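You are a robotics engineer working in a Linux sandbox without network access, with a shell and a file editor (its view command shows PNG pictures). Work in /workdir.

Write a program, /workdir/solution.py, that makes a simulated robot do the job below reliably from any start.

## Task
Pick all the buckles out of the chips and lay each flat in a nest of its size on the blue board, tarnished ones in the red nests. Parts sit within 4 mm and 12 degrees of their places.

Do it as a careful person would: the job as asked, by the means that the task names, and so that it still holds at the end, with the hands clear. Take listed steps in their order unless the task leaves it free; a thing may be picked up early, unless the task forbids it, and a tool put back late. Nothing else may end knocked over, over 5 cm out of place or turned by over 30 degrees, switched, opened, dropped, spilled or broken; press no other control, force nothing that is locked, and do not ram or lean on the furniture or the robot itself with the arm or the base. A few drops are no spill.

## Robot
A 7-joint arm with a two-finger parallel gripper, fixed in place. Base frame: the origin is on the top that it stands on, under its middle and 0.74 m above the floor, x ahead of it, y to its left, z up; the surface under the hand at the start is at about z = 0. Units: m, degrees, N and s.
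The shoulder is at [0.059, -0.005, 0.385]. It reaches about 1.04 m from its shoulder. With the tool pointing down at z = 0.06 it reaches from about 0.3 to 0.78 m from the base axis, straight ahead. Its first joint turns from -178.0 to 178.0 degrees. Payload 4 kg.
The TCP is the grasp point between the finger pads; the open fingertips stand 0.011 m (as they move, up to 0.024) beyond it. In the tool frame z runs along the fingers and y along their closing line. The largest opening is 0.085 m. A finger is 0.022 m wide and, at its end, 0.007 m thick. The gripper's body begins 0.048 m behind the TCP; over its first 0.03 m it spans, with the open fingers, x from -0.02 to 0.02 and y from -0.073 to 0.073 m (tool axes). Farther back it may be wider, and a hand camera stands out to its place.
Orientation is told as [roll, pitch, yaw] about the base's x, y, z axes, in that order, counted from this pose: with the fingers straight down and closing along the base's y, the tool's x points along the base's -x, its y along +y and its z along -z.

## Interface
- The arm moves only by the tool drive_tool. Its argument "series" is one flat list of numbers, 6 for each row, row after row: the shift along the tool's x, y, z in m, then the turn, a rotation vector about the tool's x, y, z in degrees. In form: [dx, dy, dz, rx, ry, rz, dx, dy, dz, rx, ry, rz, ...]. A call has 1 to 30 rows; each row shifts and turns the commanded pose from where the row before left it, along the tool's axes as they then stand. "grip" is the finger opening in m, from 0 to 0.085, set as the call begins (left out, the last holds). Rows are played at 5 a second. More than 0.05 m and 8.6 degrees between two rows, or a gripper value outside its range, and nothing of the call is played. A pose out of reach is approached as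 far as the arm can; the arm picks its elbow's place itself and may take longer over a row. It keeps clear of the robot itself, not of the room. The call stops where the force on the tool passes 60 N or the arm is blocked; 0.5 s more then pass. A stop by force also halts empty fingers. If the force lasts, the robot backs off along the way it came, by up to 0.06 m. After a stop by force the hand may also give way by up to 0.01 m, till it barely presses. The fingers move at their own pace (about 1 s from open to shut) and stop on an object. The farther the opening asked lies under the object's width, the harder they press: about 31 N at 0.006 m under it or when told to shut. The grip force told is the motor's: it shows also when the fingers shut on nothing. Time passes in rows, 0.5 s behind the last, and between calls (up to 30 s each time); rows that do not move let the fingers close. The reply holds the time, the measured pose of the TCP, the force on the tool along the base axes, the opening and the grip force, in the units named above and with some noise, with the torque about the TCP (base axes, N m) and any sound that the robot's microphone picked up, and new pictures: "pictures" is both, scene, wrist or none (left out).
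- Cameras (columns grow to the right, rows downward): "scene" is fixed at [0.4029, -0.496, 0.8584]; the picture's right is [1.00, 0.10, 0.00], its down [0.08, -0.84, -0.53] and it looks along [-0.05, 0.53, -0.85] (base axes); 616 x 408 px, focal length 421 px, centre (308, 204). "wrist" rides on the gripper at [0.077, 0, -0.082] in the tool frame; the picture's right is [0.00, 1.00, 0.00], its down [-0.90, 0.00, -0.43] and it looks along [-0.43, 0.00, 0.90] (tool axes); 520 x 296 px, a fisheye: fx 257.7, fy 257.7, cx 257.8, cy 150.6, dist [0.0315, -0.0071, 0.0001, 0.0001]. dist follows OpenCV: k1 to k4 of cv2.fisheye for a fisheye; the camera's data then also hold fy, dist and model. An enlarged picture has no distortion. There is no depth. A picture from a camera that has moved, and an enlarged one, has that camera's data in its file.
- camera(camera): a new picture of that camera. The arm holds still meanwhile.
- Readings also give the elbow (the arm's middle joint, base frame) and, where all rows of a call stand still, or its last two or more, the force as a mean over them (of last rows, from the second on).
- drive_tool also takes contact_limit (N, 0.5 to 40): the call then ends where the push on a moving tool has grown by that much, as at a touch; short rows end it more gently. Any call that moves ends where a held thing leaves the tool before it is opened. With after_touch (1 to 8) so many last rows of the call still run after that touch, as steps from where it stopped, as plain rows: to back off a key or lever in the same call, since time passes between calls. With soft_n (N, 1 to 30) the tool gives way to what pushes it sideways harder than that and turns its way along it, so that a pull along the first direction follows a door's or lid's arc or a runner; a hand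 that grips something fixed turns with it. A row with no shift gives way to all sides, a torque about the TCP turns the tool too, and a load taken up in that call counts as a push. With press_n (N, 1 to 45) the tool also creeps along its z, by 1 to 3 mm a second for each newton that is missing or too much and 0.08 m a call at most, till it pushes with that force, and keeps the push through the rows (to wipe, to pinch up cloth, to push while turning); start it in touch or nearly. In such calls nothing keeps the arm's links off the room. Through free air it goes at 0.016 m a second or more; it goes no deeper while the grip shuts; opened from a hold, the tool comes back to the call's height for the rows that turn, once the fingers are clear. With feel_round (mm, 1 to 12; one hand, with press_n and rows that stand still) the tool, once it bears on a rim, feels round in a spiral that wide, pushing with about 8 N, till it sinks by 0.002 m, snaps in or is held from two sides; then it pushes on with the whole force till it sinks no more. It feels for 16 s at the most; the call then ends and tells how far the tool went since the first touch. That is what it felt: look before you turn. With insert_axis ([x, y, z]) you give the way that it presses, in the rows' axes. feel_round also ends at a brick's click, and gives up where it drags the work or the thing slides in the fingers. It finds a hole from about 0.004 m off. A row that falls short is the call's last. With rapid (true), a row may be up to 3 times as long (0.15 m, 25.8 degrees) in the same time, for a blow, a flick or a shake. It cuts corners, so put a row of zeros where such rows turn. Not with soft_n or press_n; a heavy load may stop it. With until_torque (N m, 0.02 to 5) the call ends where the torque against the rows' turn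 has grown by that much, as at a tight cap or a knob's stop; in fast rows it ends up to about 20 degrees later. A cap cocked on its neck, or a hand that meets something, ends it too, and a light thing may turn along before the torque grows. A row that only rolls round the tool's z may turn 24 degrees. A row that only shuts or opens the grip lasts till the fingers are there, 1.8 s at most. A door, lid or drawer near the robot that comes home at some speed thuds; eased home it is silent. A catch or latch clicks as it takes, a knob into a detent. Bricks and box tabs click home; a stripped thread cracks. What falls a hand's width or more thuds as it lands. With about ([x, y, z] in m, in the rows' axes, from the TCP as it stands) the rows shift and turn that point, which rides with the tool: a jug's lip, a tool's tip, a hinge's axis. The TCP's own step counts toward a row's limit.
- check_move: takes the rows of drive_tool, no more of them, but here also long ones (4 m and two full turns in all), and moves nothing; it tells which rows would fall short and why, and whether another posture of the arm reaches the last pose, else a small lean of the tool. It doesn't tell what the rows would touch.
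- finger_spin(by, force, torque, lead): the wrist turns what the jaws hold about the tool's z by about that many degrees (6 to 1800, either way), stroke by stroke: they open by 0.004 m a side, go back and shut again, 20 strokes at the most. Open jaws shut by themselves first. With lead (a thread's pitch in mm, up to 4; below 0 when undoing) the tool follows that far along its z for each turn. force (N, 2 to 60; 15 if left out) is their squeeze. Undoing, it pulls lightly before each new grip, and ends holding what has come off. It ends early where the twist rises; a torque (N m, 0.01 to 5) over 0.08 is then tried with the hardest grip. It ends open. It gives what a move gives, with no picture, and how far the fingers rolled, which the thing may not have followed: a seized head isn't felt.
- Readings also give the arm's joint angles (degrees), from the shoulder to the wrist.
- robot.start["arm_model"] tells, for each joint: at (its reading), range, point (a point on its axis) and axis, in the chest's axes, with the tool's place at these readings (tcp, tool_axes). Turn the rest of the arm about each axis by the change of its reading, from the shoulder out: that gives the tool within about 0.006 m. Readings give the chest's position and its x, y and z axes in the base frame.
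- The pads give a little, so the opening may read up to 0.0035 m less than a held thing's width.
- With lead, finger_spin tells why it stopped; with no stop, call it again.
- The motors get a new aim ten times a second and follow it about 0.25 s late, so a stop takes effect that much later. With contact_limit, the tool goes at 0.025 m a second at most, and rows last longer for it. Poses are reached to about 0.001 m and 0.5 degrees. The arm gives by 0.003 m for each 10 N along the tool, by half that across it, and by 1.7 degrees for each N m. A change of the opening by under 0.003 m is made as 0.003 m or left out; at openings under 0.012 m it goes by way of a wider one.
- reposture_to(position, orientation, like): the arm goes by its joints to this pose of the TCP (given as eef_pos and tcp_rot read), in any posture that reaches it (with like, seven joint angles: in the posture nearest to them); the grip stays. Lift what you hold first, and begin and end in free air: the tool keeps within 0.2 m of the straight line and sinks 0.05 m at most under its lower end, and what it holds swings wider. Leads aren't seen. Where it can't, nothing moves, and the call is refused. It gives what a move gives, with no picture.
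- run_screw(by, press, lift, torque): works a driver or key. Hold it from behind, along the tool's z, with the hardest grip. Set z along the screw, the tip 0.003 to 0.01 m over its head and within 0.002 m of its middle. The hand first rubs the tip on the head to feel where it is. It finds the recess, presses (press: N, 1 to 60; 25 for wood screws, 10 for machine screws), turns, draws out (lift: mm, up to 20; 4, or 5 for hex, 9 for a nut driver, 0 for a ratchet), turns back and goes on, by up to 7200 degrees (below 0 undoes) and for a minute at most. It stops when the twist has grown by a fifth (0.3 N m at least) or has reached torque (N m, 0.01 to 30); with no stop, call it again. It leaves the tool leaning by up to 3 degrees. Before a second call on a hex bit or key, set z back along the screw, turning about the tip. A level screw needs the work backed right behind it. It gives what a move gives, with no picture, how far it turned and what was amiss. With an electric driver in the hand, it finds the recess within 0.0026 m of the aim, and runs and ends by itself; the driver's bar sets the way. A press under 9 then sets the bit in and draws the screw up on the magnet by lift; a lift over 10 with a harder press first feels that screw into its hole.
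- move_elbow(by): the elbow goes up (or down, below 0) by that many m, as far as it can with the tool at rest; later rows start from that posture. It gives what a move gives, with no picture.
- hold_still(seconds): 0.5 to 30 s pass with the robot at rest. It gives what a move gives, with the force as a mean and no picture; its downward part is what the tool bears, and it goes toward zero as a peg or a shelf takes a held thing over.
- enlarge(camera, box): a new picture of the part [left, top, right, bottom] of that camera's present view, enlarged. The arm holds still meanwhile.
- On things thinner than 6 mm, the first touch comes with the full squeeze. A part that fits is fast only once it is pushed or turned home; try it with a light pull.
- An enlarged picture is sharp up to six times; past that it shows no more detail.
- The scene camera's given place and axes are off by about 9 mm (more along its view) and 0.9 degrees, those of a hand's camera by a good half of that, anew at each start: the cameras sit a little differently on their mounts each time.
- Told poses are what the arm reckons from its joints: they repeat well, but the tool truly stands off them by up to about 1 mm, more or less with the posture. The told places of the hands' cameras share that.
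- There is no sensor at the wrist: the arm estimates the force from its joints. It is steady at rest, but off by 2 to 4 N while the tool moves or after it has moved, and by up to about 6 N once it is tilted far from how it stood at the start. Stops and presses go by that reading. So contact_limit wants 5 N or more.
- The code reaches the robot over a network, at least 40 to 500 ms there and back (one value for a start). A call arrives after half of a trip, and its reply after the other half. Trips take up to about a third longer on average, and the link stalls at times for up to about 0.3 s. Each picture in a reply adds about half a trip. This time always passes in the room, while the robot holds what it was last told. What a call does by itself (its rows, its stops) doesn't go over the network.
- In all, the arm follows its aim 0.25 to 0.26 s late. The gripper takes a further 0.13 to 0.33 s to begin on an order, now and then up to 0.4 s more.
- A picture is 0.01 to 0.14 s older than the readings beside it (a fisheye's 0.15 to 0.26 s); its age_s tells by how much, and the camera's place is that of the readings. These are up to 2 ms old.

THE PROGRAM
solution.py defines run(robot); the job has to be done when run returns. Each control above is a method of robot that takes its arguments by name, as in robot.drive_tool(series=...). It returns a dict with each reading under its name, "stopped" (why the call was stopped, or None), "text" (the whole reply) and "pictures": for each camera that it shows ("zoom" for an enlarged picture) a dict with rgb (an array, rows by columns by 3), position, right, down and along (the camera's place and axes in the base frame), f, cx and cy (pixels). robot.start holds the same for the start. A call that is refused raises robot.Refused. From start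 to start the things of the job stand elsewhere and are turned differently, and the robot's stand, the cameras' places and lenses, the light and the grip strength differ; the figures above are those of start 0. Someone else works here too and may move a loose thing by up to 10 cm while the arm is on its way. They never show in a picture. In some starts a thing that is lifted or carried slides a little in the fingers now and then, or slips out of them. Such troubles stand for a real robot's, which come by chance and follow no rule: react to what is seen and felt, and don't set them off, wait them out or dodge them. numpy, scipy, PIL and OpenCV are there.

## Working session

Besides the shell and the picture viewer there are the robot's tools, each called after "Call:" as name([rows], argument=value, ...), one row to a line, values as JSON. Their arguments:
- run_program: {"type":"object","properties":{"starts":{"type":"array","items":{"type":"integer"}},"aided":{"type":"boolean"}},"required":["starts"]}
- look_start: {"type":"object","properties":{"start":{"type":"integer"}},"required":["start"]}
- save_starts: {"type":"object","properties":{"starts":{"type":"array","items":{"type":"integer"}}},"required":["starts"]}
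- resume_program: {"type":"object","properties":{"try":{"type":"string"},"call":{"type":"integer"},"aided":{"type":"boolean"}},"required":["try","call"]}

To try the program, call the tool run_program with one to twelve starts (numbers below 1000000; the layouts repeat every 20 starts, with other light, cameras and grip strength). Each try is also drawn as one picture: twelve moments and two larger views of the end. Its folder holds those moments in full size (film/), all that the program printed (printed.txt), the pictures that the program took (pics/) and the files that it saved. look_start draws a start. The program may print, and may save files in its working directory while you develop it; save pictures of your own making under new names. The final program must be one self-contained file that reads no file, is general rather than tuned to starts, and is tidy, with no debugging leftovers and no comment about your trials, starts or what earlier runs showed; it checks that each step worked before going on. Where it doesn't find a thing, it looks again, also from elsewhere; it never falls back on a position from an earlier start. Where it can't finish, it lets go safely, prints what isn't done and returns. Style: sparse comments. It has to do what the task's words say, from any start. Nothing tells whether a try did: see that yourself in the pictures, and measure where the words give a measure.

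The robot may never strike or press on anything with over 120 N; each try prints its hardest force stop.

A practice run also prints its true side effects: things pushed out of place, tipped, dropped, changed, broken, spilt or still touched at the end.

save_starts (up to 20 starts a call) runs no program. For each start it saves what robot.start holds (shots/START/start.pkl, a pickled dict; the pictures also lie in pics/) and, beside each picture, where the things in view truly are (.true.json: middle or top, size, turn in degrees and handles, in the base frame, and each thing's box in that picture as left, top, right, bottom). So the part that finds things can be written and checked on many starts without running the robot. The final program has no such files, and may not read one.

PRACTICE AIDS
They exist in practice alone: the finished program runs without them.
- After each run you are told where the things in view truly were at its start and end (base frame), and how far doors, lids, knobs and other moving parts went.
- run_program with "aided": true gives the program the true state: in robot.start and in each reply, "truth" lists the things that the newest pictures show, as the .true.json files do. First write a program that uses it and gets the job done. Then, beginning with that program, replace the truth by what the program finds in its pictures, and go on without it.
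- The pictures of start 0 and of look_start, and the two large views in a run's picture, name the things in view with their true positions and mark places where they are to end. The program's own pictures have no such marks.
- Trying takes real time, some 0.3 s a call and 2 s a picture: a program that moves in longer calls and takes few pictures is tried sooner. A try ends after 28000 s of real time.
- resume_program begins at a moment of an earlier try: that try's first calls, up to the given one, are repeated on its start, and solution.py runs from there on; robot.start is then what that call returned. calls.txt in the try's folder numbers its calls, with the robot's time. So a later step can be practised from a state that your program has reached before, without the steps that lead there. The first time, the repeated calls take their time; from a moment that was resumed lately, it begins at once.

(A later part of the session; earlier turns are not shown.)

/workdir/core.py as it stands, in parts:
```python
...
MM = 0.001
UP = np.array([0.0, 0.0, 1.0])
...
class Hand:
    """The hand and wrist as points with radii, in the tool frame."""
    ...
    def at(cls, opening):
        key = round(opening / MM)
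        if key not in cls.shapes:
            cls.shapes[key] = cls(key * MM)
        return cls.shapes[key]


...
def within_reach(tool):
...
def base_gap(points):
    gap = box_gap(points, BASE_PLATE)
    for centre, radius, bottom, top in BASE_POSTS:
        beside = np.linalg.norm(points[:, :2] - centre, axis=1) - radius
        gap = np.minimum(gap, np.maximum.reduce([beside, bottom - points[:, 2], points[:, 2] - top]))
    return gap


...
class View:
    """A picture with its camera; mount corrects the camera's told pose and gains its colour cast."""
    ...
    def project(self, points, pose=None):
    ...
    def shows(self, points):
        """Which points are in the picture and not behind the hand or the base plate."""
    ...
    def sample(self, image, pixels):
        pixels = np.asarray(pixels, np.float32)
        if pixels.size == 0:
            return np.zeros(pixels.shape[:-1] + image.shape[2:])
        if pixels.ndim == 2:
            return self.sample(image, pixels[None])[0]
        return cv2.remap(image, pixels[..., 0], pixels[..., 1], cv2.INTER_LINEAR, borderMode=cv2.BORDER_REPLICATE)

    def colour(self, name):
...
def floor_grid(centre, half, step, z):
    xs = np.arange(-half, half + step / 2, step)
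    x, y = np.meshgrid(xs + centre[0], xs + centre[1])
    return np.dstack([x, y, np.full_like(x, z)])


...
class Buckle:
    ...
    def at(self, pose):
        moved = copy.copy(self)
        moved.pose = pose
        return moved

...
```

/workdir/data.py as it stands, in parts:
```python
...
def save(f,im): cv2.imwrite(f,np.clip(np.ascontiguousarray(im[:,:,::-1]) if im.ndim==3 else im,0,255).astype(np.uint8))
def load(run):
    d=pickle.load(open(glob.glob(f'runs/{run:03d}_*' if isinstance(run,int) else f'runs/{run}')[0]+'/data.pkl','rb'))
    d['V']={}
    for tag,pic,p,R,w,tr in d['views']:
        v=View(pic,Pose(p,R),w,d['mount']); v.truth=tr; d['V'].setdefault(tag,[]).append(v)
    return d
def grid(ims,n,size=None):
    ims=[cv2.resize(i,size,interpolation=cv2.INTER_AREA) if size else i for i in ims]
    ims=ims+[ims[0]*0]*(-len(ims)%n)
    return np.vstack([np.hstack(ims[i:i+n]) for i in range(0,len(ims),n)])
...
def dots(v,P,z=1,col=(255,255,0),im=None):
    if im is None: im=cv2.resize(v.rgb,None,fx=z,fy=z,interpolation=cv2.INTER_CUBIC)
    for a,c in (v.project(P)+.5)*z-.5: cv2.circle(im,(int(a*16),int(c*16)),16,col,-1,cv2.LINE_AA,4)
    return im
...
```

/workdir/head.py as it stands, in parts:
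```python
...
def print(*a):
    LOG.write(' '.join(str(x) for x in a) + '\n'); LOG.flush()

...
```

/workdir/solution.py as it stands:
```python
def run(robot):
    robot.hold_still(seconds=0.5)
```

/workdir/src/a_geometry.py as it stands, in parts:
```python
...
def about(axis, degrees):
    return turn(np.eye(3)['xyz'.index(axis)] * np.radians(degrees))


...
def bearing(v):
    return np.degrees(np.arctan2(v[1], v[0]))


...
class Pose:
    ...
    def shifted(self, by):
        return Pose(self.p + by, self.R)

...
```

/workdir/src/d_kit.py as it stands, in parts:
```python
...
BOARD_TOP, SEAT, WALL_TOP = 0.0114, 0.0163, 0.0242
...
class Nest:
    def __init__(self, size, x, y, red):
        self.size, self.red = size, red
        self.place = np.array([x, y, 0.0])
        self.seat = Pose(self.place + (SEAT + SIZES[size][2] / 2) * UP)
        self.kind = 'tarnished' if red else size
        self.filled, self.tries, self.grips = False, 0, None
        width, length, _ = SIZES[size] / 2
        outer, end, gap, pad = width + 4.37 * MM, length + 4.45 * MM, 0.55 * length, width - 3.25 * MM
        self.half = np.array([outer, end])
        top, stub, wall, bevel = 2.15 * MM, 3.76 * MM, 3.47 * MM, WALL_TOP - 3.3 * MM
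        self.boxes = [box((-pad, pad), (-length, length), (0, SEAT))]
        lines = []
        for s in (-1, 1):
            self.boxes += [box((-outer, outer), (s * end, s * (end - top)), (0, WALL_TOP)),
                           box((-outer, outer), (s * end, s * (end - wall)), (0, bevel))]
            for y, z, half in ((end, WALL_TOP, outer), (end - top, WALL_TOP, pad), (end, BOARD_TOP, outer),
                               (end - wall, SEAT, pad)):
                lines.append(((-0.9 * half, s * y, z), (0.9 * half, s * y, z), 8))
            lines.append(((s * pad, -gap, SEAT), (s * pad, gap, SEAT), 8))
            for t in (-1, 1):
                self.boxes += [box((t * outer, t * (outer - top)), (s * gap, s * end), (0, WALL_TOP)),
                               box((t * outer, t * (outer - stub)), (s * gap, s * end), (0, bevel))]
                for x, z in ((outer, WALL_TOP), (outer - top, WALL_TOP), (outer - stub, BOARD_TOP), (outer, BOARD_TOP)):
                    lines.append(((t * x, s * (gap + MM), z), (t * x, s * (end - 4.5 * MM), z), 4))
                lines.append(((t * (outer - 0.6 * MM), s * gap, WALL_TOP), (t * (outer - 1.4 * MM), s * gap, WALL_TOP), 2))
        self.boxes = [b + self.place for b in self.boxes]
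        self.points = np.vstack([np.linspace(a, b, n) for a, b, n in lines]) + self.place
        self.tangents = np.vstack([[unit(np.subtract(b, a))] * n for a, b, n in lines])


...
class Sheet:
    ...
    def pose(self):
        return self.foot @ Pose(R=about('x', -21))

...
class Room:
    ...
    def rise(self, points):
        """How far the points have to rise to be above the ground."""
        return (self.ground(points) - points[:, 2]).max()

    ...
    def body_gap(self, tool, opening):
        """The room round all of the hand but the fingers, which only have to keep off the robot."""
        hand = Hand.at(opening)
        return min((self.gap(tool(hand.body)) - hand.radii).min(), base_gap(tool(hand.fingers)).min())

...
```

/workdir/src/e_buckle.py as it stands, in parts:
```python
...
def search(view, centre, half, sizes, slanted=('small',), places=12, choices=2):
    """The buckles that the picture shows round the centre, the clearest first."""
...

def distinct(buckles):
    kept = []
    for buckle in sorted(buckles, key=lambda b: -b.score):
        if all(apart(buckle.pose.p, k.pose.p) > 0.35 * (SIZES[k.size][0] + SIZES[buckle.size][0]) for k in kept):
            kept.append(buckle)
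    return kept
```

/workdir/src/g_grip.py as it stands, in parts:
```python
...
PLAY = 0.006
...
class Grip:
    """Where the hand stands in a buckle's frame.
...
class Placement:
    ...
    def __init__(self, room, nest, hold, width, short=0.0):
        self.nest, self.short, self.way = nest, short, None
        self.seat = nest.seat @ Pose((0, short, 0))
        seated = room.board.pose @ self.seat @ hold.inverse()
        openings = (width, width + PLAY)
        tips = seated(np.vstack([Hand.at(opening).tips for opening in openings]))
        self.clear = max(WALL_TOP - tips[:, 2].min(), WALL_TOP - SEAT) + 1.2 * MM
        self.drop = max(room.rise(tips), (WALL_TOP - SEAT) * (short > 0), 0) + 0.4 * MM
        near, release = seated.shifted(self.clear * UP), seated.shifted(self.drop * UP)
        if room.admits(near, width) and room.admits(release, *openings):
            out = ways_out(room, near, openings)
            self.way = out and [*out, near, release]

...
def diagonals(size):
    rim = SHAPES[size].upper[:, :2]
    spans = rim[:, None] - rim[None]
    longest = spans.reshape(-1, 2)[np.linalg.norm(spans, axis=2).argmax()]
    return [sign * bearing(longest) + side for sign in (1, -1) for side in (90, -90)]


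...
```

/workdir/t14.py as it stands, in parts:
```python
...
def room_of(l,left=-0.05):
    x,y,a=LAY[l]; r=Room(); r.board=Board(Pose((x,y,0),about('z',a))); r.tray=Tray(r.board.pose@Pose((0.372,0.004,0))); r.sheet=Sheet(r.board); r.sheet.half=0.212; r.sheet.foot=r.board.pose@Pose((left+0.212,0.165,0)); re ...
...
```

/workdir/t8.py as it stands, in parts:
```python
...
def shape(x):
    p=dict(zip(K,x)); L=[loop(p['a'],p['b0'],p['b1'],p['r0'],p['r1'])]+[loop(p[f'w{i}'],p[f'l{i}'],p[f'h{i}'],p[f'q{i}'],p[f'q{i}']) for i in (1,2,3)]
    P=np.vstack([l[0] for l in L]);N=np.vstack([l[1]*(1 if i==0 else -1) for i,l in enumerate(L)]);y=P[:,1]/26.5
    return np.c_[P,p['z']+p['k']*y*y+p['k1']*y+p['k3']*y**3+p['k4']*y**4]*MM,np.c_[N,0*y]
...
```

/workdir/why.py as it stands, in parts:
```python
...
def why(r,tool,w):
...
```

View /workdir/runs/012_start24/film.png

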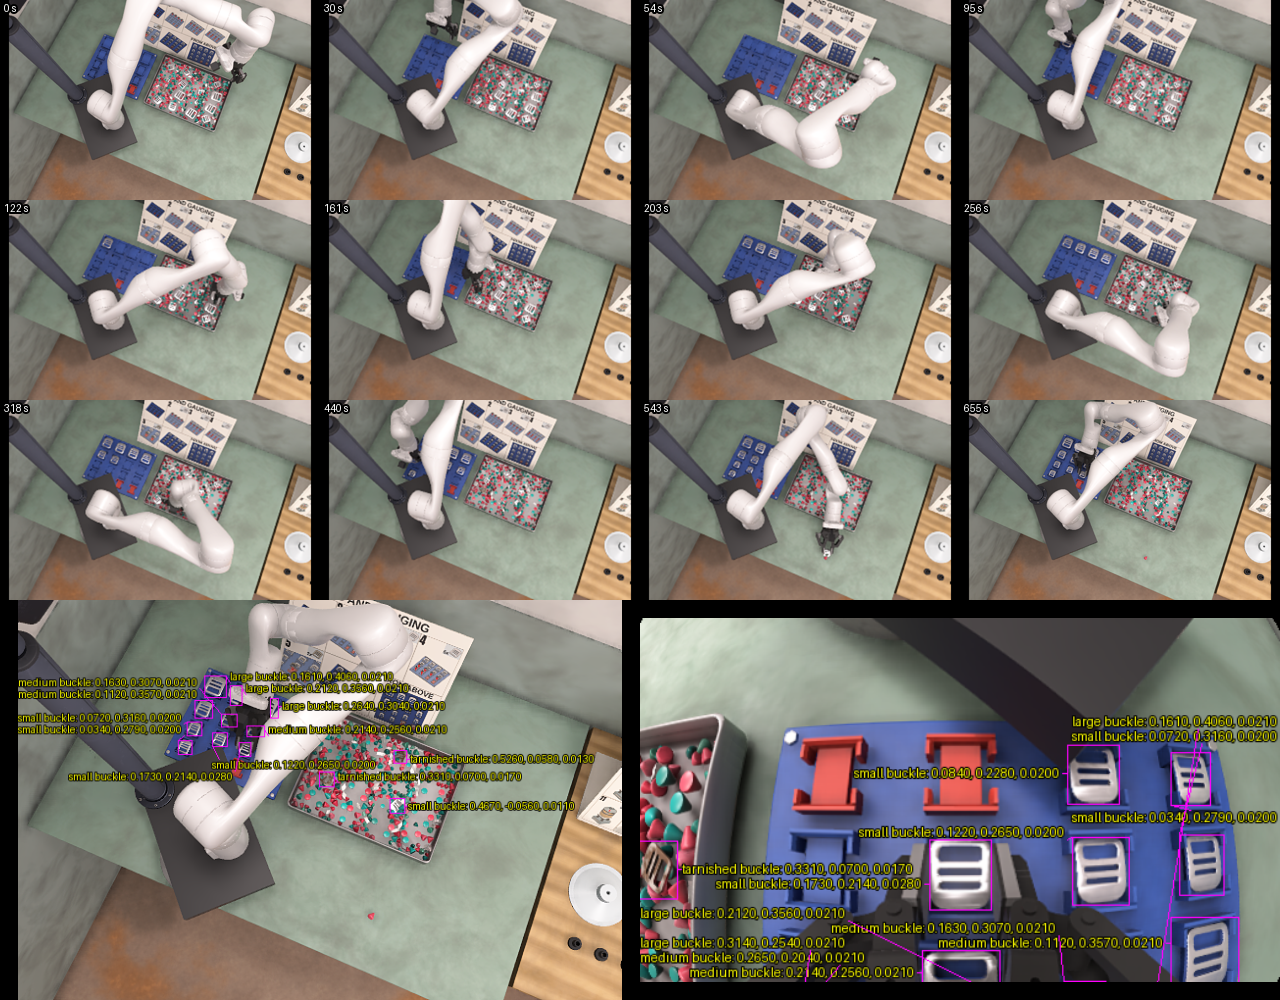

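```bash
cd /workdir && cat t14.py | head -40; echo ------; cat t20.py; echo ------; cat why.py; cat data.py | head -50
```

```text
from data import *
import time
LAY={'A':(0.1775,0.1987,-45),'B':(0.248,0.1985,-45),'C':(0.141,0.304,-45),'D':(0.086,0.266,0),'E':(0.178,0.269,-45),'F':(0.315,0.115,-90)}
def room_of(l,left=-0.05):
    x,y,a=LAY[l]; r=Room(); r.board=Board(Pose((x,y,0),about('z',a))); r.tray=Tray(r.board.pose@Pose((0.372,0.004,0))); r.sheet=Sheet(r.board); r.sheet.half=0.212; r.sheet.foot=r.board.pose@Pose((left+0.212,0.165,0)); return r
if __name__=='__main__':
  for l in LAY:
    r=room_of(l)
    for i,n in enumerate(r.board.nests):
        seat=r.board.pose@n.seat
        ok=[h for h in (90,270) if Placement(r,seat,n.size,(g:=Grip(n.size,h,0,0,0.003)).tool.inverse(),g.width).way]
        if not ok:
            t=time.time(); gs=nest_grips(r,n)
            print(l,i,n.kind,(seat.p[:2]/MM).round(),len(gs),[(g,round(Placement(r,seat,n.size,g.tool.inverse(),g.width).drop/MM,1)) for g in gs[:2]],round(time.time()-t,1))
        elif len(ok)==1: print(l,i,'only',ok)
------
from t14 import *
import time
for l,idx,left in (('A',(0,1,2,5,8,12),-0.15),('A',(0,),-0.03),('C',(2,),-0.05),('E',(1,2),-0.05),('D',(0,1,2,4,8,12),-0.05)):
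    r=room_of(l,left)
    for i in idx:
        n=r.board.nests[i]; t=time.time(); print(l,i,end=' '); gs=nest_grips(r,n)
        if gs:
            g=gs[0][1]; sh=next(s for s in SHORTFALLS if Placement(r,n,g.tool.inverse(),g.width,s).way)
            print('     short',sh,round(time.time()-t,1),'s')
            if sh>0:
                seat=r.board.pose@n.seat
                for y0,y1 in ((sh+0.0215,max(sh+0.0005,0.0168)),(0.035,0.0168)):
                    a,b=(seat((0,y,0))*(1,1,0)+(WALL_TOP+0.0005)*UP for y in (y0,y1))
                    w=next(shove_way(r,a,b),None)
                    print('     shove',y0,y1,w and (np.degrees(np.linalg.norm(lean_and_heading(w[0].R)[0])).round(),round(wrap(lean_and_heading(w[0].R)[1]-seat.yaw-90))))
------
from t14 import *
NAMES=['f','f','link','link','knuckle','body','flange','camera','bracket','plug']
def why(r,tool,w):
    out=[]
    parts=[(n,box_points(b,0.004),0) for n,b in zip(NAMES,hand_boxes(w))]+[('wrist',np.array([(0,0,z) for z in np.arange(-0.19,-0.33,-0.02)]),0.05)]
    for n,p,rad in parts:
        P=tool(p); L=r.board.pose.local(P)
        g={'plate':box_gap(P,BASE_PLATE).min(),'base':base_gap(P).min(),'sheet':r.sheet.gap(P).min(),'wall':np.minimum(0.34-L[:,1],L[:,0]+0.3).min()}
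        if n!='f': g['board']=box_gap(L,box((-0.14,0.14),(-0.12,0.12),(0,WALL_TOP))).min(); g['any']=r.gap(P).min()
        k=min(g,key=g.get)
        if g[k]-rad<0.004: out.append(f'{n}/{k} {1000*(g[k]-rad):.1f}')
    return ('' if within_reach(tool) else 'REACH ')+', '.join(sorted(set(out)))
if __name__=='__main__':
  for l,i,left,hd in (('D',0,-0.05,90),('D',1,-0.05,90),('D',2,-0.05,0),('A',0,-0.15,90),('A',0,-0.15,145),('A',1,-0.15,90),('A',1,-0.15,35)):
    r=room_of(l,left); n=r.board.nests[i]
    for lean in (50,58,64):
        for short in (0,12,24):
            g=Grip('small',hd,lean,0.008 if hd%90==0 else 0,0.0017)
            tool=(r.board.pose@n.seat.shifted(short*MM*about('z',hd)[:,0])@g.tool).shifted((WALL_TOP-SEAT+0.001)*UP)
            print(l,i,hd,lean,short,why(r,tool,g.width+0.004))
from core import *
import pickle,glob
def save(f,im): cv2.imwrite(f,np.clip(np.ascontiguousarray(im[:,:,::-1]) if im.ndim==3 else im,0,255).astype(np.uint8))
def load(run):
    d=pickle.load(open(glob.glob(f'runs/{run:03d}_*' if isinstance(run,int) else f'runs/{run}')[0]+'/data.pkl','rb'))
    d['V']={}
    for tag,pic,p,R,w,tr in d['views']:
        v=View(pic,Pose(p,R),w,d['mount']); v.truth=tr; d['V'].setdefault(tag,[]).append(v)
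    return d
def grid(ims,n,size=None):
    ims=[cv2.resize(i,size,interpolation=cv2.INTER_AREA) if size else i for i in ims]
    ims=ims+[ims[0]*0]*(-len(ims)%n)
    return np.vstack([np.hstack(ims[i:i+n]) for i in range(0,len(ims),n)])
RUNS=['008_start9']+[f'009_start{s}' for s in (24,26,28,30,33,35,37,38)]
def loadcal(r):
    d=load(r); c=pickle.load(open('cal.pkl','rb'))[r]; d['mount'][:]=c[0]; d['board']=c[1:]
    seen={}
    for v in d['views']:
        for k in v[5] or []: seen[tuple(np.round(k['centre'][:2], 2))] = k
    d['T']=[]
    for k in seen.values():
        if all(apart(k['centre'],j['centre'])>0.005 for j in d['T']): d['T'].append(k)
    return d
def size_of(k): return 'small' if k['name'][0] in 'st' else k['name'].split()[0]
def dots(v,P,z=1,col=(255,255,0),im=None):
    if im is None: im=cv2.resize(v.rgb,None,fx=z,fy=z,interpolation=cv2.INTER_CUBIC)
    for a,c in (v.project(P)+.5)*z-.5: cv2.circle(im,(int(a*16),int(c*16)),16,col,-1,cv2.LINE_AA,4)
    return im
def centre_truth(d,v):
    return min(d['T'],key=lambda k:np.linalg.norm(v.project(np.array(k['centre']))-260))
```

```bash
cd /workdir && sed -i 's/^BOARD_TOP, SEAT, WALL_TOP = .*/BOARD_TOP, SEAT, REST, WALL_TOP = 0.0114, 0.0163, 0.018, 0.0242/; s/self.seat = Pose(self.place + (SEAT + SIZES/self.seat = Pose(self.place + (REST + SIZES/' src/d_kit.py && sed -i 's/WALL_TOP - SEAT/WALL_TOP - REST/g' src/g_grip.py && python3 build.py core && cat > t21.py <<'E'
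from why import *
import sys
def feas(r,n,g,short,skew,dx=0):
    seated=r.board.pose@n.seat@Pose((dx,short,0),about('z',skew))@g.tool
    op=(g.width,g.width+PLAY)
    tips=seated(np.vstack([Hand.at(o).tips for o in op]))
    drop=max(r.rise(tips),(WALL_TOP-REST)*(short>0),0)+0.4*MM
    clear=max(WALL_TOP-tips[:,2].min(),WALL_TOP-REST)+1.2*MM
    rel=seated.shifted(drop*UP); near=seated.shifted(clear*UP)
    if not within_reach(near): return -9,drop
    return min(r.body_gap(near,g.width),r.body_gap(rel,g.width+PLAY))/MM,drop
for l,i,left in (('D',1,-0.05),('D',1,0.02),('D',1,-0.15),('D',0,-0.15),('A',0,-0.15),('A',1,-0.15)):
    r=room_of(l,left); n=r.board.nests[i]; res=[]
    gs=[Grip('small',h,lean,al*0.0165,0.002) for h in (90,) for lean in (35,45,50,54,58,62,66) for al in (0,0.25,0.5,0.625)]
    gs+=[Grip('small',h,lean,0,0.002) for h in diagonals('small') if 0<h%360<180 for lean in (30,40,50,56,62)]
    for g in gs:
        if g.bite<1.1*MM: continue
        for skew in (0,7,-7,13,-13,20,-20):
            for short in (0,5,11,17,23,26,29,31):
                gap,drop=feas(r,n,g,short*MM,skew)
                if gap>2.6: res.append((abs(skew)/3+short/4+g.weakness,skew,short,round(gap,1),round(drop/MM,1),g)); break
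    print(l,i,left,len(res))
    for x in sorted(res,key=lambda x:x[0])[:4]: print('   ',round(x[0],1),*x[1:])
E
time python3 t21.py
```

```text
D 1 -0.05 10
    11.7 13 17 3.2 6.6 <grip h 90 lean 66 along 8.2 sink 2.0 bite 2.2 span 2.8>
    12.1 13 23 3.2 6.6 <grip h 90 lean 66 along 4.1 sink 2.0 bite 2.3 span 5.6>
    12.4 13 26 3.1 6.6 <grip h 90 lean 66 along 0.0 sink 2.0 bite 2.5 span 5.6>
    13.5 13 29 3.5 6.6 <grip h 90 lean 62 along 4.1 sink 2.0 bite 2.5 span 5.0>
D 1 0.02 34
    4.7 0 11 3.0 6.6 <grip h 90 lean 66 along 4.1 sink 2.0 bite 2.3 span 5.6>
    5.9 0 17 3.2 6.6 <grip h 90 lean 66 along 0.0 sink 2.0 bite 2.5 span 5.6>
    5.9 0 11 3.3 6.6 <grip h 90 lean 66 along 8.2 sink 2.0 bite 2.2 span 2.8>
    7.6 0 17 4.0 6.6 <grip h 90 lean 62 along 8.2 sink 2.0 bite 2.0 span 2.8>
D 1 -0.15 0
D 0 -0.15 4
    15.1 20 26 3.2 6.6 <grip h 90 lean 66 along 4.1 sink 2.0 bite 2.3 span 5.6>
    15.6 20 23 3.2 6.6 <grip h 90 lean 66 along 8.2 sink 2.0 bite 2.2 span 2.8>
    16.0 20 31 3.2 6.6 <grip h 90 lean 66 along 0.0 sink 2.0 bite 2.5 span 5.6>
    17.8 20 31 3.9 6.6 <grip h 90 lean 62 along 8.2 sink 2.0 bite 2.0 span 2.8>
A 0 -0.15 40
    8.6 20 0 5.3 6.6 <grip h 90 lean 66 along 4.1 sink 2.0 bite 2.3 span 5.6>
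    9.5 20 5 5.3 6.6 <grip h 90 lean 66 along 0.0 sink 2.0 bite 2.5 span 5.6>
    9.8 20 0 5.3 6.6 <grip h 90 lean 66 along 8.2 sink 2.0 bite 2.2 span 2.8>
    9.8 20 5 4.6 6.6 <grip h 90 lean 62 along 4.1 sink 2.0 bite 2.5 span 5.0>
A 1 -0.15 6
    10.3 0 26 3.3 6.6 <grip h 35 lean 62 along 0.0 sink 2.0 bite 1.3 span 1.7>
    11.9 7 23 4.6 6.6 <grip h 35 lean 62 along 0.0 sink 2.0 bite 1.3 span 1.7>
    12.4 7 26 2.6 6.6 <grip h 35 lean 56 along 0.0 sink 2.0 bite 1.5 span 1.7>
    13.9 13 23 4.6 6.6 <grip h 35 lean 62 along 0.0 sink 2.0 bite 1.3 span 1.7>
real	0m23.136s
user	0m23.027s
sys	0m0.141s
```

```bash
cd /workdir && ls; ls runs; for r in runs/00[2-7]*; do echo $r; grep -il "plate" $r/solution.py $r/printed.txt 2>/dev/null; done; for r in runs/00[3-7]*; do echo == $r; head -c 700 $r/printed.txt; done
```

```text
ba0.py
build.py
cal.pkl
core.py
data.py
fitboard.py
fitbuckle.py
head.py
keep_011.py
lg.sh
lib.py
m.py
pics
runs
shots
solution.py
src
start0
t1.py
t10.py
t11.py
t12.py
t13.py
t14.py
t15.py
t16.py
t17.py
t18.py
t19.py
t2.py
t20.py
t21.py
t3.py
t4.py
t5.py
t6.py
t7.py
t8.py
t9.py
truemount.pkl
v
why.py
x_chips.py
x_collect.py
002_start0
003_start8
004_start9
005_start8
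006_start9
007_start9
008_start9
009_start24
009_start26
009_start28
009_start30
009_start33
009_start35
009_start37
009_start38
010_start24
011_start24
011_start28
012_start24
runs/002_start0
runs/003_start8
runs/004_start9
runs/005_start8
runs/006_start9
runs/007_start9
runs/007_start9/solution.py
== runs/003_start8
go [ 0.4957 -0.2245  0.33  ] -> [0.496, -0.2242, 0.3302] [0.0, -0.1, 0.1] F [-0.3, 0.9, -0.4] w 0.0851 0.0 q [-7.2, 30.0, 32.3, 84.5, -16.6, 70.2, -138.2] None
go [0.42 0.1  0.3 ] -> [0.4191, 0.1, 0.3001] [0.0, 15.0, 45.0] F [-0.9, -0.2, -1.4] w 0.0851 0.1 q [34.2, 25.5, 19.7, 97.6, -1.1, 71.3, -149.9] None
go [0.2942 0.2442 0.2528] -> [0.2933, 0.2446, 0.2534] [-0.3, 25.6, 45.2] F [-1.1, 0.1, -0.9] w 0.0851 0.0 q [61.0, 34.5, 22.8, 97.5, -10.0, 76.3, -169.1] None
go [0.3242 0.1542 0.0928] -> [0.3235, 0.1542, 0.0934] [-0.2, 25.6, 45.1] F [-1.2, 0.3, 0.0] w 0.0851 0.0 q [50.7, 50.4, 23.6, 109.6, -15.7, 49.3, -152.9] None
go [0.3042 0.2842 0.0928] -> [0.3039, 0.2848, 0.0938] [-0.2, 25.5, 45.1] == runs/004_start9
go [ 0.42 -0.25  0.2 ] -> [0.4193, -0.2504, 0.2001] [0.1, 0.2, 0.1] F [1.9, 0.4, 0.6] w 0.0286 0.2 q [-20.1, 33.3, 21.7, 105.4, -16.8, 44.7, -129.3] None
go [ 0.42 -0.25  0.2 ] -> [0.4194, -0.2504, 0.2001] [0.0, 0.1, 90.0] F [1.8, 0.1, 0.1] w 0.0286 0.1 q [-36.9, 32.3, -2.8, 105.0, 2.2, 42.6, -57.0] None
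go [ 0.42 -0.25  0.2 ] -> [0.4194, -0.2504, 0.2001] [0.0, 0.1, 90.0] F [1.8, 0.1, 0.2] w 0.0405 0.1 q [-36.9, 32.4, -2.8, 105.0, 2.2, 42.6, -57.1] None
go [0.4  0.   0.15] -> [0.4, 0.0002, 0.1498] [-0.3, 24.9, -0.1] F [1.6, -0.9, 1.2] w 0.0279 0.1 q [15.9, 45.4, 24.6, 102.2, -16.6, 61.9, -163.0] None
go [0.28 0.05 0.1 ] -> [0.279, 0.0496, 0.0993] [-0.1, 55.1, -0.2] F [1.9, -2.3, 3.3] w 0.027== runs/005_start8
== runs/006_start9
== runs/007_start9
Traceback (most recent call last):
  File "solution.py", line 773, in run
    wide.append(keep('wide', arm.wide_view()))
                             ~~~~~~~~~~~~~^^
  File "solution.py", line 718, in wide_view
    return self.view_of(self.robot.camera(camera='wrist'), 'wrist')
           ~~~~~~~~~~~~^^^^^^^^^^^^^^^^^^^^^^^^^^^^^^^^^^^^^^^^^^^^
  File "solution.py", line 715, in view_of
    return View(reply['pictures'][name], self.pose, self.opening, self.mount)
               
```

```bash
cd /workdir && cat > t22.py <<'E'
from why import *
def gaps(r,tool,w):
    h=Hand.at(w); P=tool(h.body)
    return (base_gap(P)-h.radii).min()/MM,(r.sheet.gap(P)-h.radii).min()/MM
for l,i,left in (('D',1,-0.05),('A',0,-0.15),('A',1,-0.15)):
  r=room_of(l,left); n=r.board.nests[i]
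  print(l,i)
  for lean in (-45,-35,20,30,35,40,45,50,55,60):
    g=Grip('small',90 if lean>0 else 270,lean,0.008*np.sign(lean),0.002)
    row=[]
    for short in (0,15,31,40,52):
        tool=(r.board.pose@n.seat@Pose((0,short*MM,0))@g.tool).shifted(6.6*MM*UP)
        row.append('%5.1f/%5.1f'%gaps(r,tool,g.width+PLAY))
    print(lean,round(g.bite/MM,1),round(g.span/MM,1),*row,sep='  ')
E
python3 t22.py
```

```text
D 1
-45  1.9  3.9  -13.9/ 59.1   -6.7/ 45.1    0.7/ 30.2    8.6/ 21.8   20.6/ 10.6
-35  2.3  5.0  -14.5/118.1  -12.2/104.1   -4.1/ 89.2    0.9/ 80.8   12.9/ 69.6
20  2.8  9.0  -15.2/201.7  -15.2/187.7  -11.0/172.8   -4.5/164.4    4.1/153.2
30  2.1  5.0  -15.4/148.6  -13.6/134.6   -6.0/119.6    0.0/111.2    9.1/100.0
35  2.3  5.0  -14.5/118.1  -12.2/104.1   -4.1/ 89.2    0.9/ 80.8   12.9/ 69.6
40  2.1  3.9  -15.7/ 88.2  -10.4/ 74.2    0.2/ 59.3    4.8/ 50.9   16.8/ 39.7
45  1.9  3.9  -13.9/ 59.1   -6.7/ 45.1    0.7/ 30.2    8.6/ 21.8   20.6/ 10.6
50  2.1  3.4  -12.2/ 31.0   -2.8/ 17.0    3.7/  2.1   12.4/ -6.3   24.4/-17.5
55  2.2  3.4   -7.1/  4.2   -1.1/ -9.8    7.5/-24.7   16.2/-33.1   28.1/-44.3
60  2.0  3.4   -2.7/-21.2    1.1/-35.2   11.3/-50.1   19.9/-58.5   31.8/-63.9
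A 0
-45  1.9  3.9  -13.9/ 59.1  -12.7/ 45.1   -4.7/ 30.2    2.0/ 21.8   11.2/ 10.6
-35  2.3  5.0  -14.5/118.1  -13.8/104.1   -9.8/ 89.2   -6.3/ 80.8    2.8/ 69.6
20  2.8  9.0  -15.3/201.7  -15.2/187.7  -14.1/172.8  -12.3/164.4   -8.6/153.2
30  2.1  5.0  -15.4/148.6  -15.4/134.6  -12.4/119.6   -9.1/111.2   -1.9/100.0
35  2.3  5.0  -14.5/118.1  -13.8/104.1   -9.8/ 89.2   -6.3/ 80.8    2.8/ 69.6
40  2.1  3.9  -15.7/ 88.2  -15.5/ 74.2   -8.6/ 59.3   -2.3/ 50.9    8.5/ 39.7
45  1.9  3.9  -13.9/ 59.1  -12.7/ 45.1   -4.7/ 30.2    2.0/ 21.8   11.2/ 10.6
50  2.1  3.4  -14.9/ 31.0  -12.2/ 17.0   -0.9/  2.1    5.5/ -6.3   13.9/-17.5
55  2.2  3.4  -13.9/  4.2   -8.6/ -9.8    3.2/-24.7    8.4/-33.1   16.6/-44.3
60  2.0  3.4  -11.4/-21.2   -5.1/-35.2    5.9/-50.1   11.2/-58.5   19.3/-69.7
A 1
-45  1.9  3.9  -14.0/ 59.1  -13.9/ 45.1   -6.0/ 30.2   -3.1/ 21.8    2.1/ 10.6
-35  2.3  5.0  -14.9/118.1  -14.5/104.1  -11.4/ 89.2   -6.3/ 80.8   -0.6/ 69.6
20  2.8  9.0  -15.3/201.7  -15.2/187.7  -15.2/172.8  -13.5/164.4   -6.7/153.2
30  2.1  5.0  -15.4/148.6  -15.4/134.6  -13.6/119.6   -9.7/111.2   -3.7/100.0
35  2.3  5.0  -14.9/118.1  -14.5/104.1  -11.4/ 89.2   -6.3/ 80.8   -0.6/ 69.6
40  2.1  3.9  -15.7/ 88.2  -15.7/ 74.2   -9.3/ 59.3   -5.1/ 50.9    0.2/ 39.7
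45  1.9  3.9  -14.0/ 59.1  -13.9/ 45.1   -6.0/ 30.2   -3.1/ 21.8    2.1/ 10.6
50  2.1  3.4  -15.4/ 31.0  -10.4/ 17.0   -2.8/  2.1   -0.1/ -6.3    5.0/-17.5
55  2.2  3.4  -13.9/  4.2   -7.0/ -9.8   -1.1/-24.7    2.7/-33.1    8.5/-44.3
60  2.0  3.4  -10.8/-21.2   -3.8/-35.2    1.0/-50.1    4.6/-58.5   12.2/-69.7
```

```bash
cd /workdir && cat > t23.py <<'E'
from why import *
r=room_of('A',-0.15); n=r.board.nests[0]
print(diagonals('small'))
for h in (135,140,145,150):
  for lean in (25,35,45,55):
    g=Grip('small',h,lean,0,0.002)
    for short in (0,12,26):
        tool=(r.board.pose@n.seat@Pose((0,short*MM,0))@g.tool).shifted(7.5*MM*UP)
        if h==145 or short==12: print(h,lean,round(g.bite/MM,1),round(g.span/MM,1),short,why(r,tool,g.width+PLAY))
E
python3 t23.py
```

```text
[144.925593369333, -35.074406630667, 35.074406630667, -144.925593369333]
135 25 0.9 1.1 12 f/plate -1.5, knuckle/plate -3.5, link/plate -6.1
135 35 1.3 1.1 12 f/plate 1.6, link/plate -1.2
135 45 1.2 1.1 12 wrist/wall -29.9
135 55 0.8 0.6 12 wrist/wall -58.9
140 25 1.3 1.7 12 f/plate -1.5, knuckle/plate -8.9, link/plate -4.3, link/plate -8.3
140 35 1.4 1.7 12 f/plate -1.1, f/plate 2.1, knuckle/plate 2.3, link/plate -3.2, link/plate 0.2, wrist/wall -7.0
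140 45 1.4 1.7 12 link/plate 2.3, wrist/wall -44.1
140 55 1.1 0.6 12 wrist/wall -75.5
145 25 1.4 1.1 0 body/base 0.2, f/plate -1.5, knuckle/plate -12.6, link/plate -14.3, link/plate -9.3
145 25 1.4 1.1 12 f/plate -1.5, knuckle/plate -10.5, link/plate -10.9, link/plate -4.0
145 25 1.4 1.1 26 f/plate -1.5, knuckle/plate -4.7, link/plate -4.1
145 35 1.2 1.1 0 f/plate -1.4, knuckle/plate -9.7, link/plate -10.4, link/plate -4.3, wrist/wall -17.2
145 35 1.2 1.1 12 f/plate -1.4, f/plate 3.5, knuckle/plate -3.3, link/plate -4.8, link/plate 2.1, wrist/wall -17.2
145 35 1.2 1.1 26 link/plate 0.9, wrist/wall -17.2
145 45 1.1 1.7 0 f/plate -0.0, f/plate 3.1, knuckle/plate -0.9, link/plate -4.7, link/plate 1.1, wrist/wall -56.9
145 45 1.1 1.7 12 f/plate 2.9, link/plate -0.4, wrist/wall -56.9
145 45 1.1 1.7 26 wrist/wall -56.9
145 55 1.4 1.7 0 f/plate 3.7, link/plate 0.3, wrist/wall -90.5
145 55 1.4 1.7 12 wrist/wall -90.5
145 55 1.4 1.7 26 wrist/wall -90.5
150 25 -0.1 0.0 12 f/plate -0.6, f/plate -1.5, knuckle/plate -12.1, link/plate -13.9, link/plate -2.1
150 35 0.3 0.6 12 f/plate -1.4, knuckle/plate -8.9, link/plate -7.4, link/plate 3.8, wrist/wall -26.2
150 45 0.7 0.6 12 f/plate 1.1, knuckle/plate 1.8, link/plate -2.7, wrist/wall -68.1
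150 55 1.0 1.1 12 link/plate 2.6, wrist/wall -103.7
```

```bash
cd /workdir && cat > t24.py <<'E'
from t14 import *
ims=[]
for s,l in ((0,'A'),(3,'D'),(16,'D'),(9,'A')):
    st=pickle.load(open(f'shots/{s}/start.pkl','rb')); v=View(st['pictures']['scene']); r=room_of(l,-0.15 if s==0 else -0.05)
    B=r.board.pose
    im=dots(v,B(np.linspace((-0.35,-0.3,0),(-0.35,0.355,0),30)),1.3)
    dots(v,B(np.linspace((-0.35,0.355,0),(0.7,0.355,0),40)),1.3,im=im)
    dots(v,B(np.array([(x,y,0.012) for x in (-.15,.15) for y in (-.129,.129)])),1.3,(255,0,0),im=im)
    dots(v,r.sheet.pose(np.linspace((-.212,0,0),(-.212,0,.305),10)),1.3,(255,0,255),im=im)
    ims.append(im)
save('v/a.png',grid(ims,2))
E
python3 t24.py
```

```text
(no output)
```

View /workdir/v/a.png

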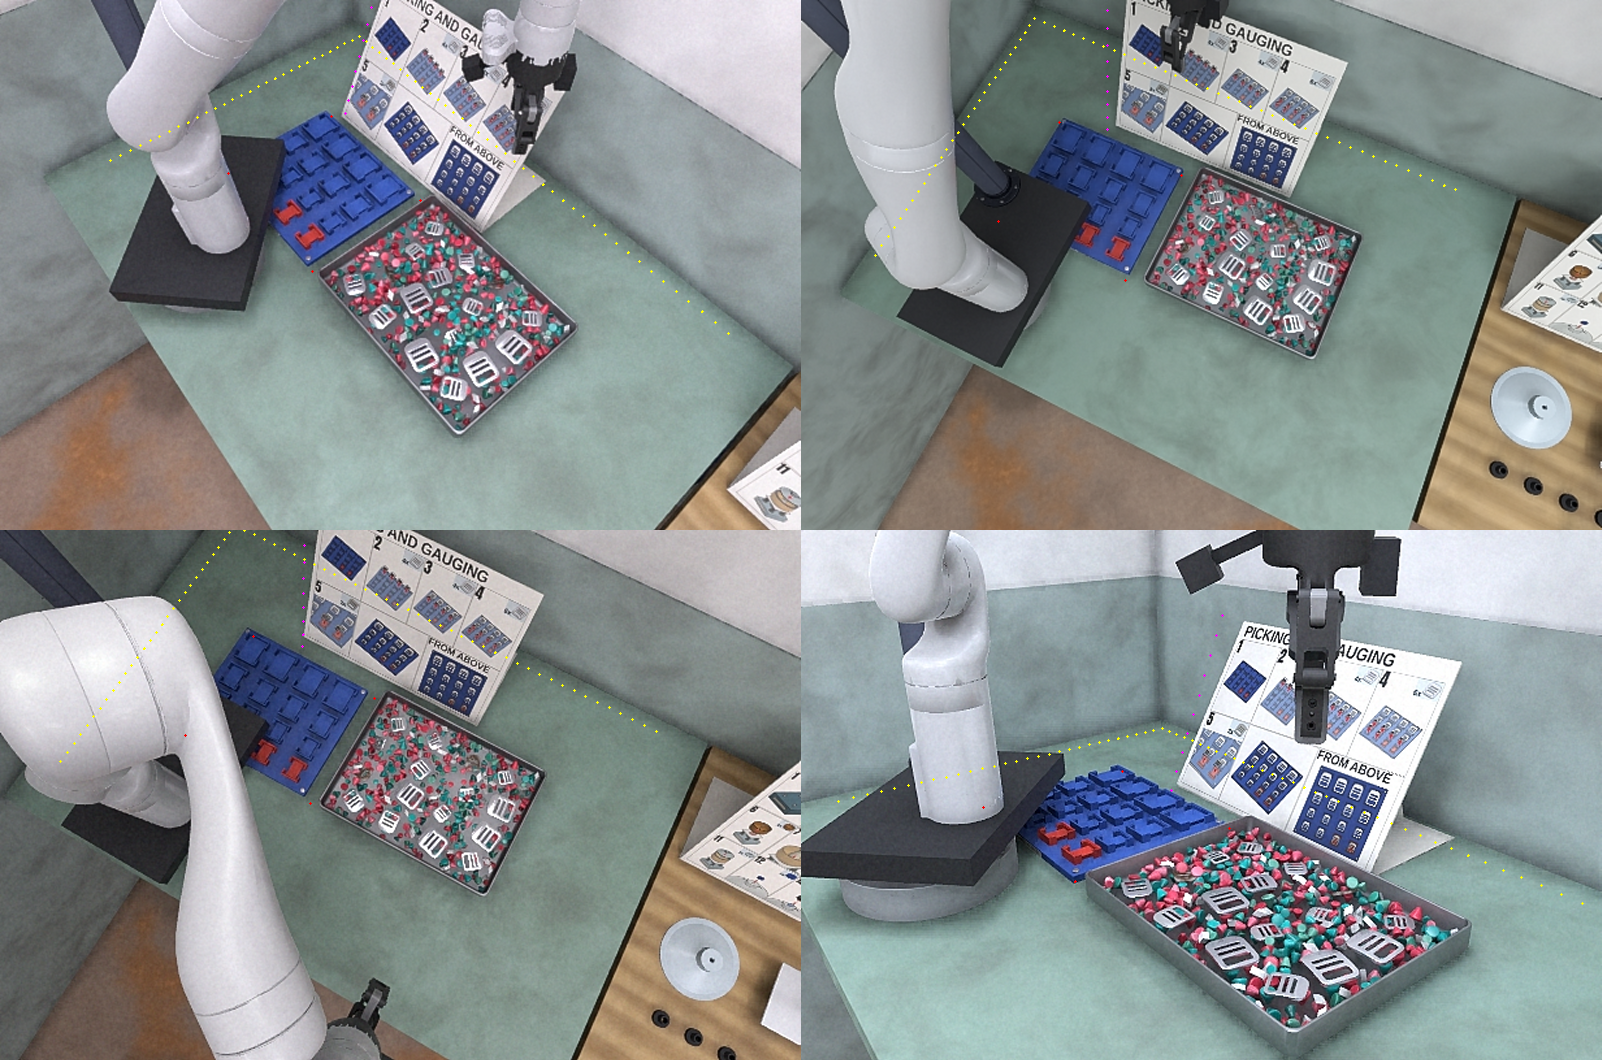

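```bash
cd /workdir && python3 - <<'E'
s=open('src/e_buckle.py').read()
s=s.replace('''def distinct(buckles):''','''def stray_chips(view, centre, half, buckles=()):
    """Chips on the table round the centre, as poses with x along their length."""
    grid = floor_grid(centre, half, MM, 0.004)
    pixels, points = view.project(grid), grid.reshape(-1, 3)
    redness, seen = view.sample(view.colour('redness'), pixels), view.shows(points).reshape(grid.shape[:2])
    odd = ~seen | (redness > np.median(redness) + 0.065) | (redness < np.median(redness) - 0.16)
    for buckle in buckles:
        outline = cv2.convexHull(view.project(buckle.pose(1.12 * buckle.shape.rim)).astype(np.int32))
        odd &= view.sample(cv2.fillConvexPoly(np.zeros(view.rgb.shape[:2], np.float32), outline, 1), pixels) < 0.5
    odd = cv2.morphologyEx(odd.astype(np.uint8), cv2.MORPH_OPEN, np.ones((3, 3)))
    odd |= view.sample(view.colour('chip'), pixels) > 0.5
    count, labels = cv2.connectedComponents(np.pad(odd, 1, constant_values=1))
    chips = []
    for label in range(2, count):
        blob = grid[labels[1:-1, 1:-1] == label]
        if 25 < len(blob) and np.ptp(blob, axis=0).max() < 0.04:
            axes = np.linalg.eigh(np.cov(blob[:, :2].T))[1]
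            chips.append(Pose(blob.mean(0), about('z', bearing(axes[:, 1]))))
    return chips


def distinct(buckles):''')
open('src/e_buckle.py','w').write(s)
E
python3 build.py core; cat > t25.py <<'E'
from data import *
import json
from PIL import Image
def pic(f):
    j=json.load(open(f+'.json')); j['rgb']=np.array(Image.open(f+'.png').convert('RGB')); return j
if __name__=='__main__':
  print(open('runs/011_start24/pics/429_zoom.json').read()[:500])
  for n in (429,432,496,499,552,555,601,667,670,688,691,694,702,705,723):
    v=View(pic(f'runs/011_start24/pics/{n}_zoom'))
    d=v.pose.R[:,2]; c=v.pose.p+d*(0.002-v.pose.p[2])/d[2]
    b=search(v,c,0.035,['small'],places=2)[:1]
    print(n,b,[(p.p/MM).round() for p in stray_chips(v,c,0.06,b)])
E
python3 t25.py
```

```text
{"position": [0.3197, -0.2541, 0.151], "right": [0.7494, 0.662, -0.0006], "down": [0.6525, -0.7385, 0.1698], "along": [0.112, -0.1276, -0.9854], "f": 1003.0, "cx": 263.3, "cy": 452.7, "age_s": 0.235}
429 [<small [ 323.  -258.3  -10.5] yaw -27.9 tilt 3.0 s 0.89 c 0.00 b -0.01>] [array([ 307., -277.,    4.])]
432 [<small [ 303.8 -282.2    2.1] yaw -128.5 tilt 13.1 s -0.10 c 0.20 b -0.02>] []
496 [<small [ 372.5 -305.9  -10.4] yaw 121.5 tilt 0.4 s 0.91 c 0.00 b -0.01>] []
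499 [<small [ 371.2 -303.4  -11.7] yaw 121.4 tilt 0.7 s 0.90 c 0.00 b -0.01>] []
552 [<small [ 371.2 -305.7  -10.9] yaw 120.3 tilt 0.6 s 0.91 c 0.00 b -0.02>] []
555 [<small [ 370.5 -303.2  -11.5] yaw 120.3 tilt 1.6 s 0.89 c 0.00 b -0.01>] []
601 [<tarnished [ 344.8 -228.5   -9.9] yaw 135.1 tilt 1.8 s 0.66 c 0.00 b 0.09>] []
667 [<tarnished [ 294.  -179.9   -8. ] yaw -167.9 tilt 8.7 s 0.76 c 0.00 b 0.09>] [array([ 296., -170.,    4.]), array([ 309., -148.,    4.])]
670 [<tarnished [ 299.6 -182.8   -5.8] yaw -168.8 tilt 8.5 s 0.74 c 0.00 b 0.08>] [array([ 300., -169.,    4.])]
688 [<tarnished [ 263.6 -228.6  -10.3] yaw 85.7 tilt 1.6 s 0.69 c 0.00 b 0.09>] []
691 [<tarnished [ 268.5 -229.4   -5.3] yaw 84.5 tilt 8.2 s 0.50 c 0.00 b 0.08>] []
694 [<tarnished [ 263.2 -217.5   -8.2] yaw 85.7 tilt 0.5 s 0.62 c 0.00 b 0.10>] []
702 [<tarnished [ 263.3 -220.7  -10.1] yaw 86.4 tilt 1.7 s 0.64 c 0.00 b 0.09>] []
705 [<tarnished [ 256.9 -226.    -7.5] yaw 86.4 tilt 1.1 s 0.63 c 0.00 b 0.09>] []
723 [<tarnished [ 393.8 -277.4  -10.2] yaw 120.8 tilt 2.1 s 0.65 c 0.00 b 0.09>] []
```

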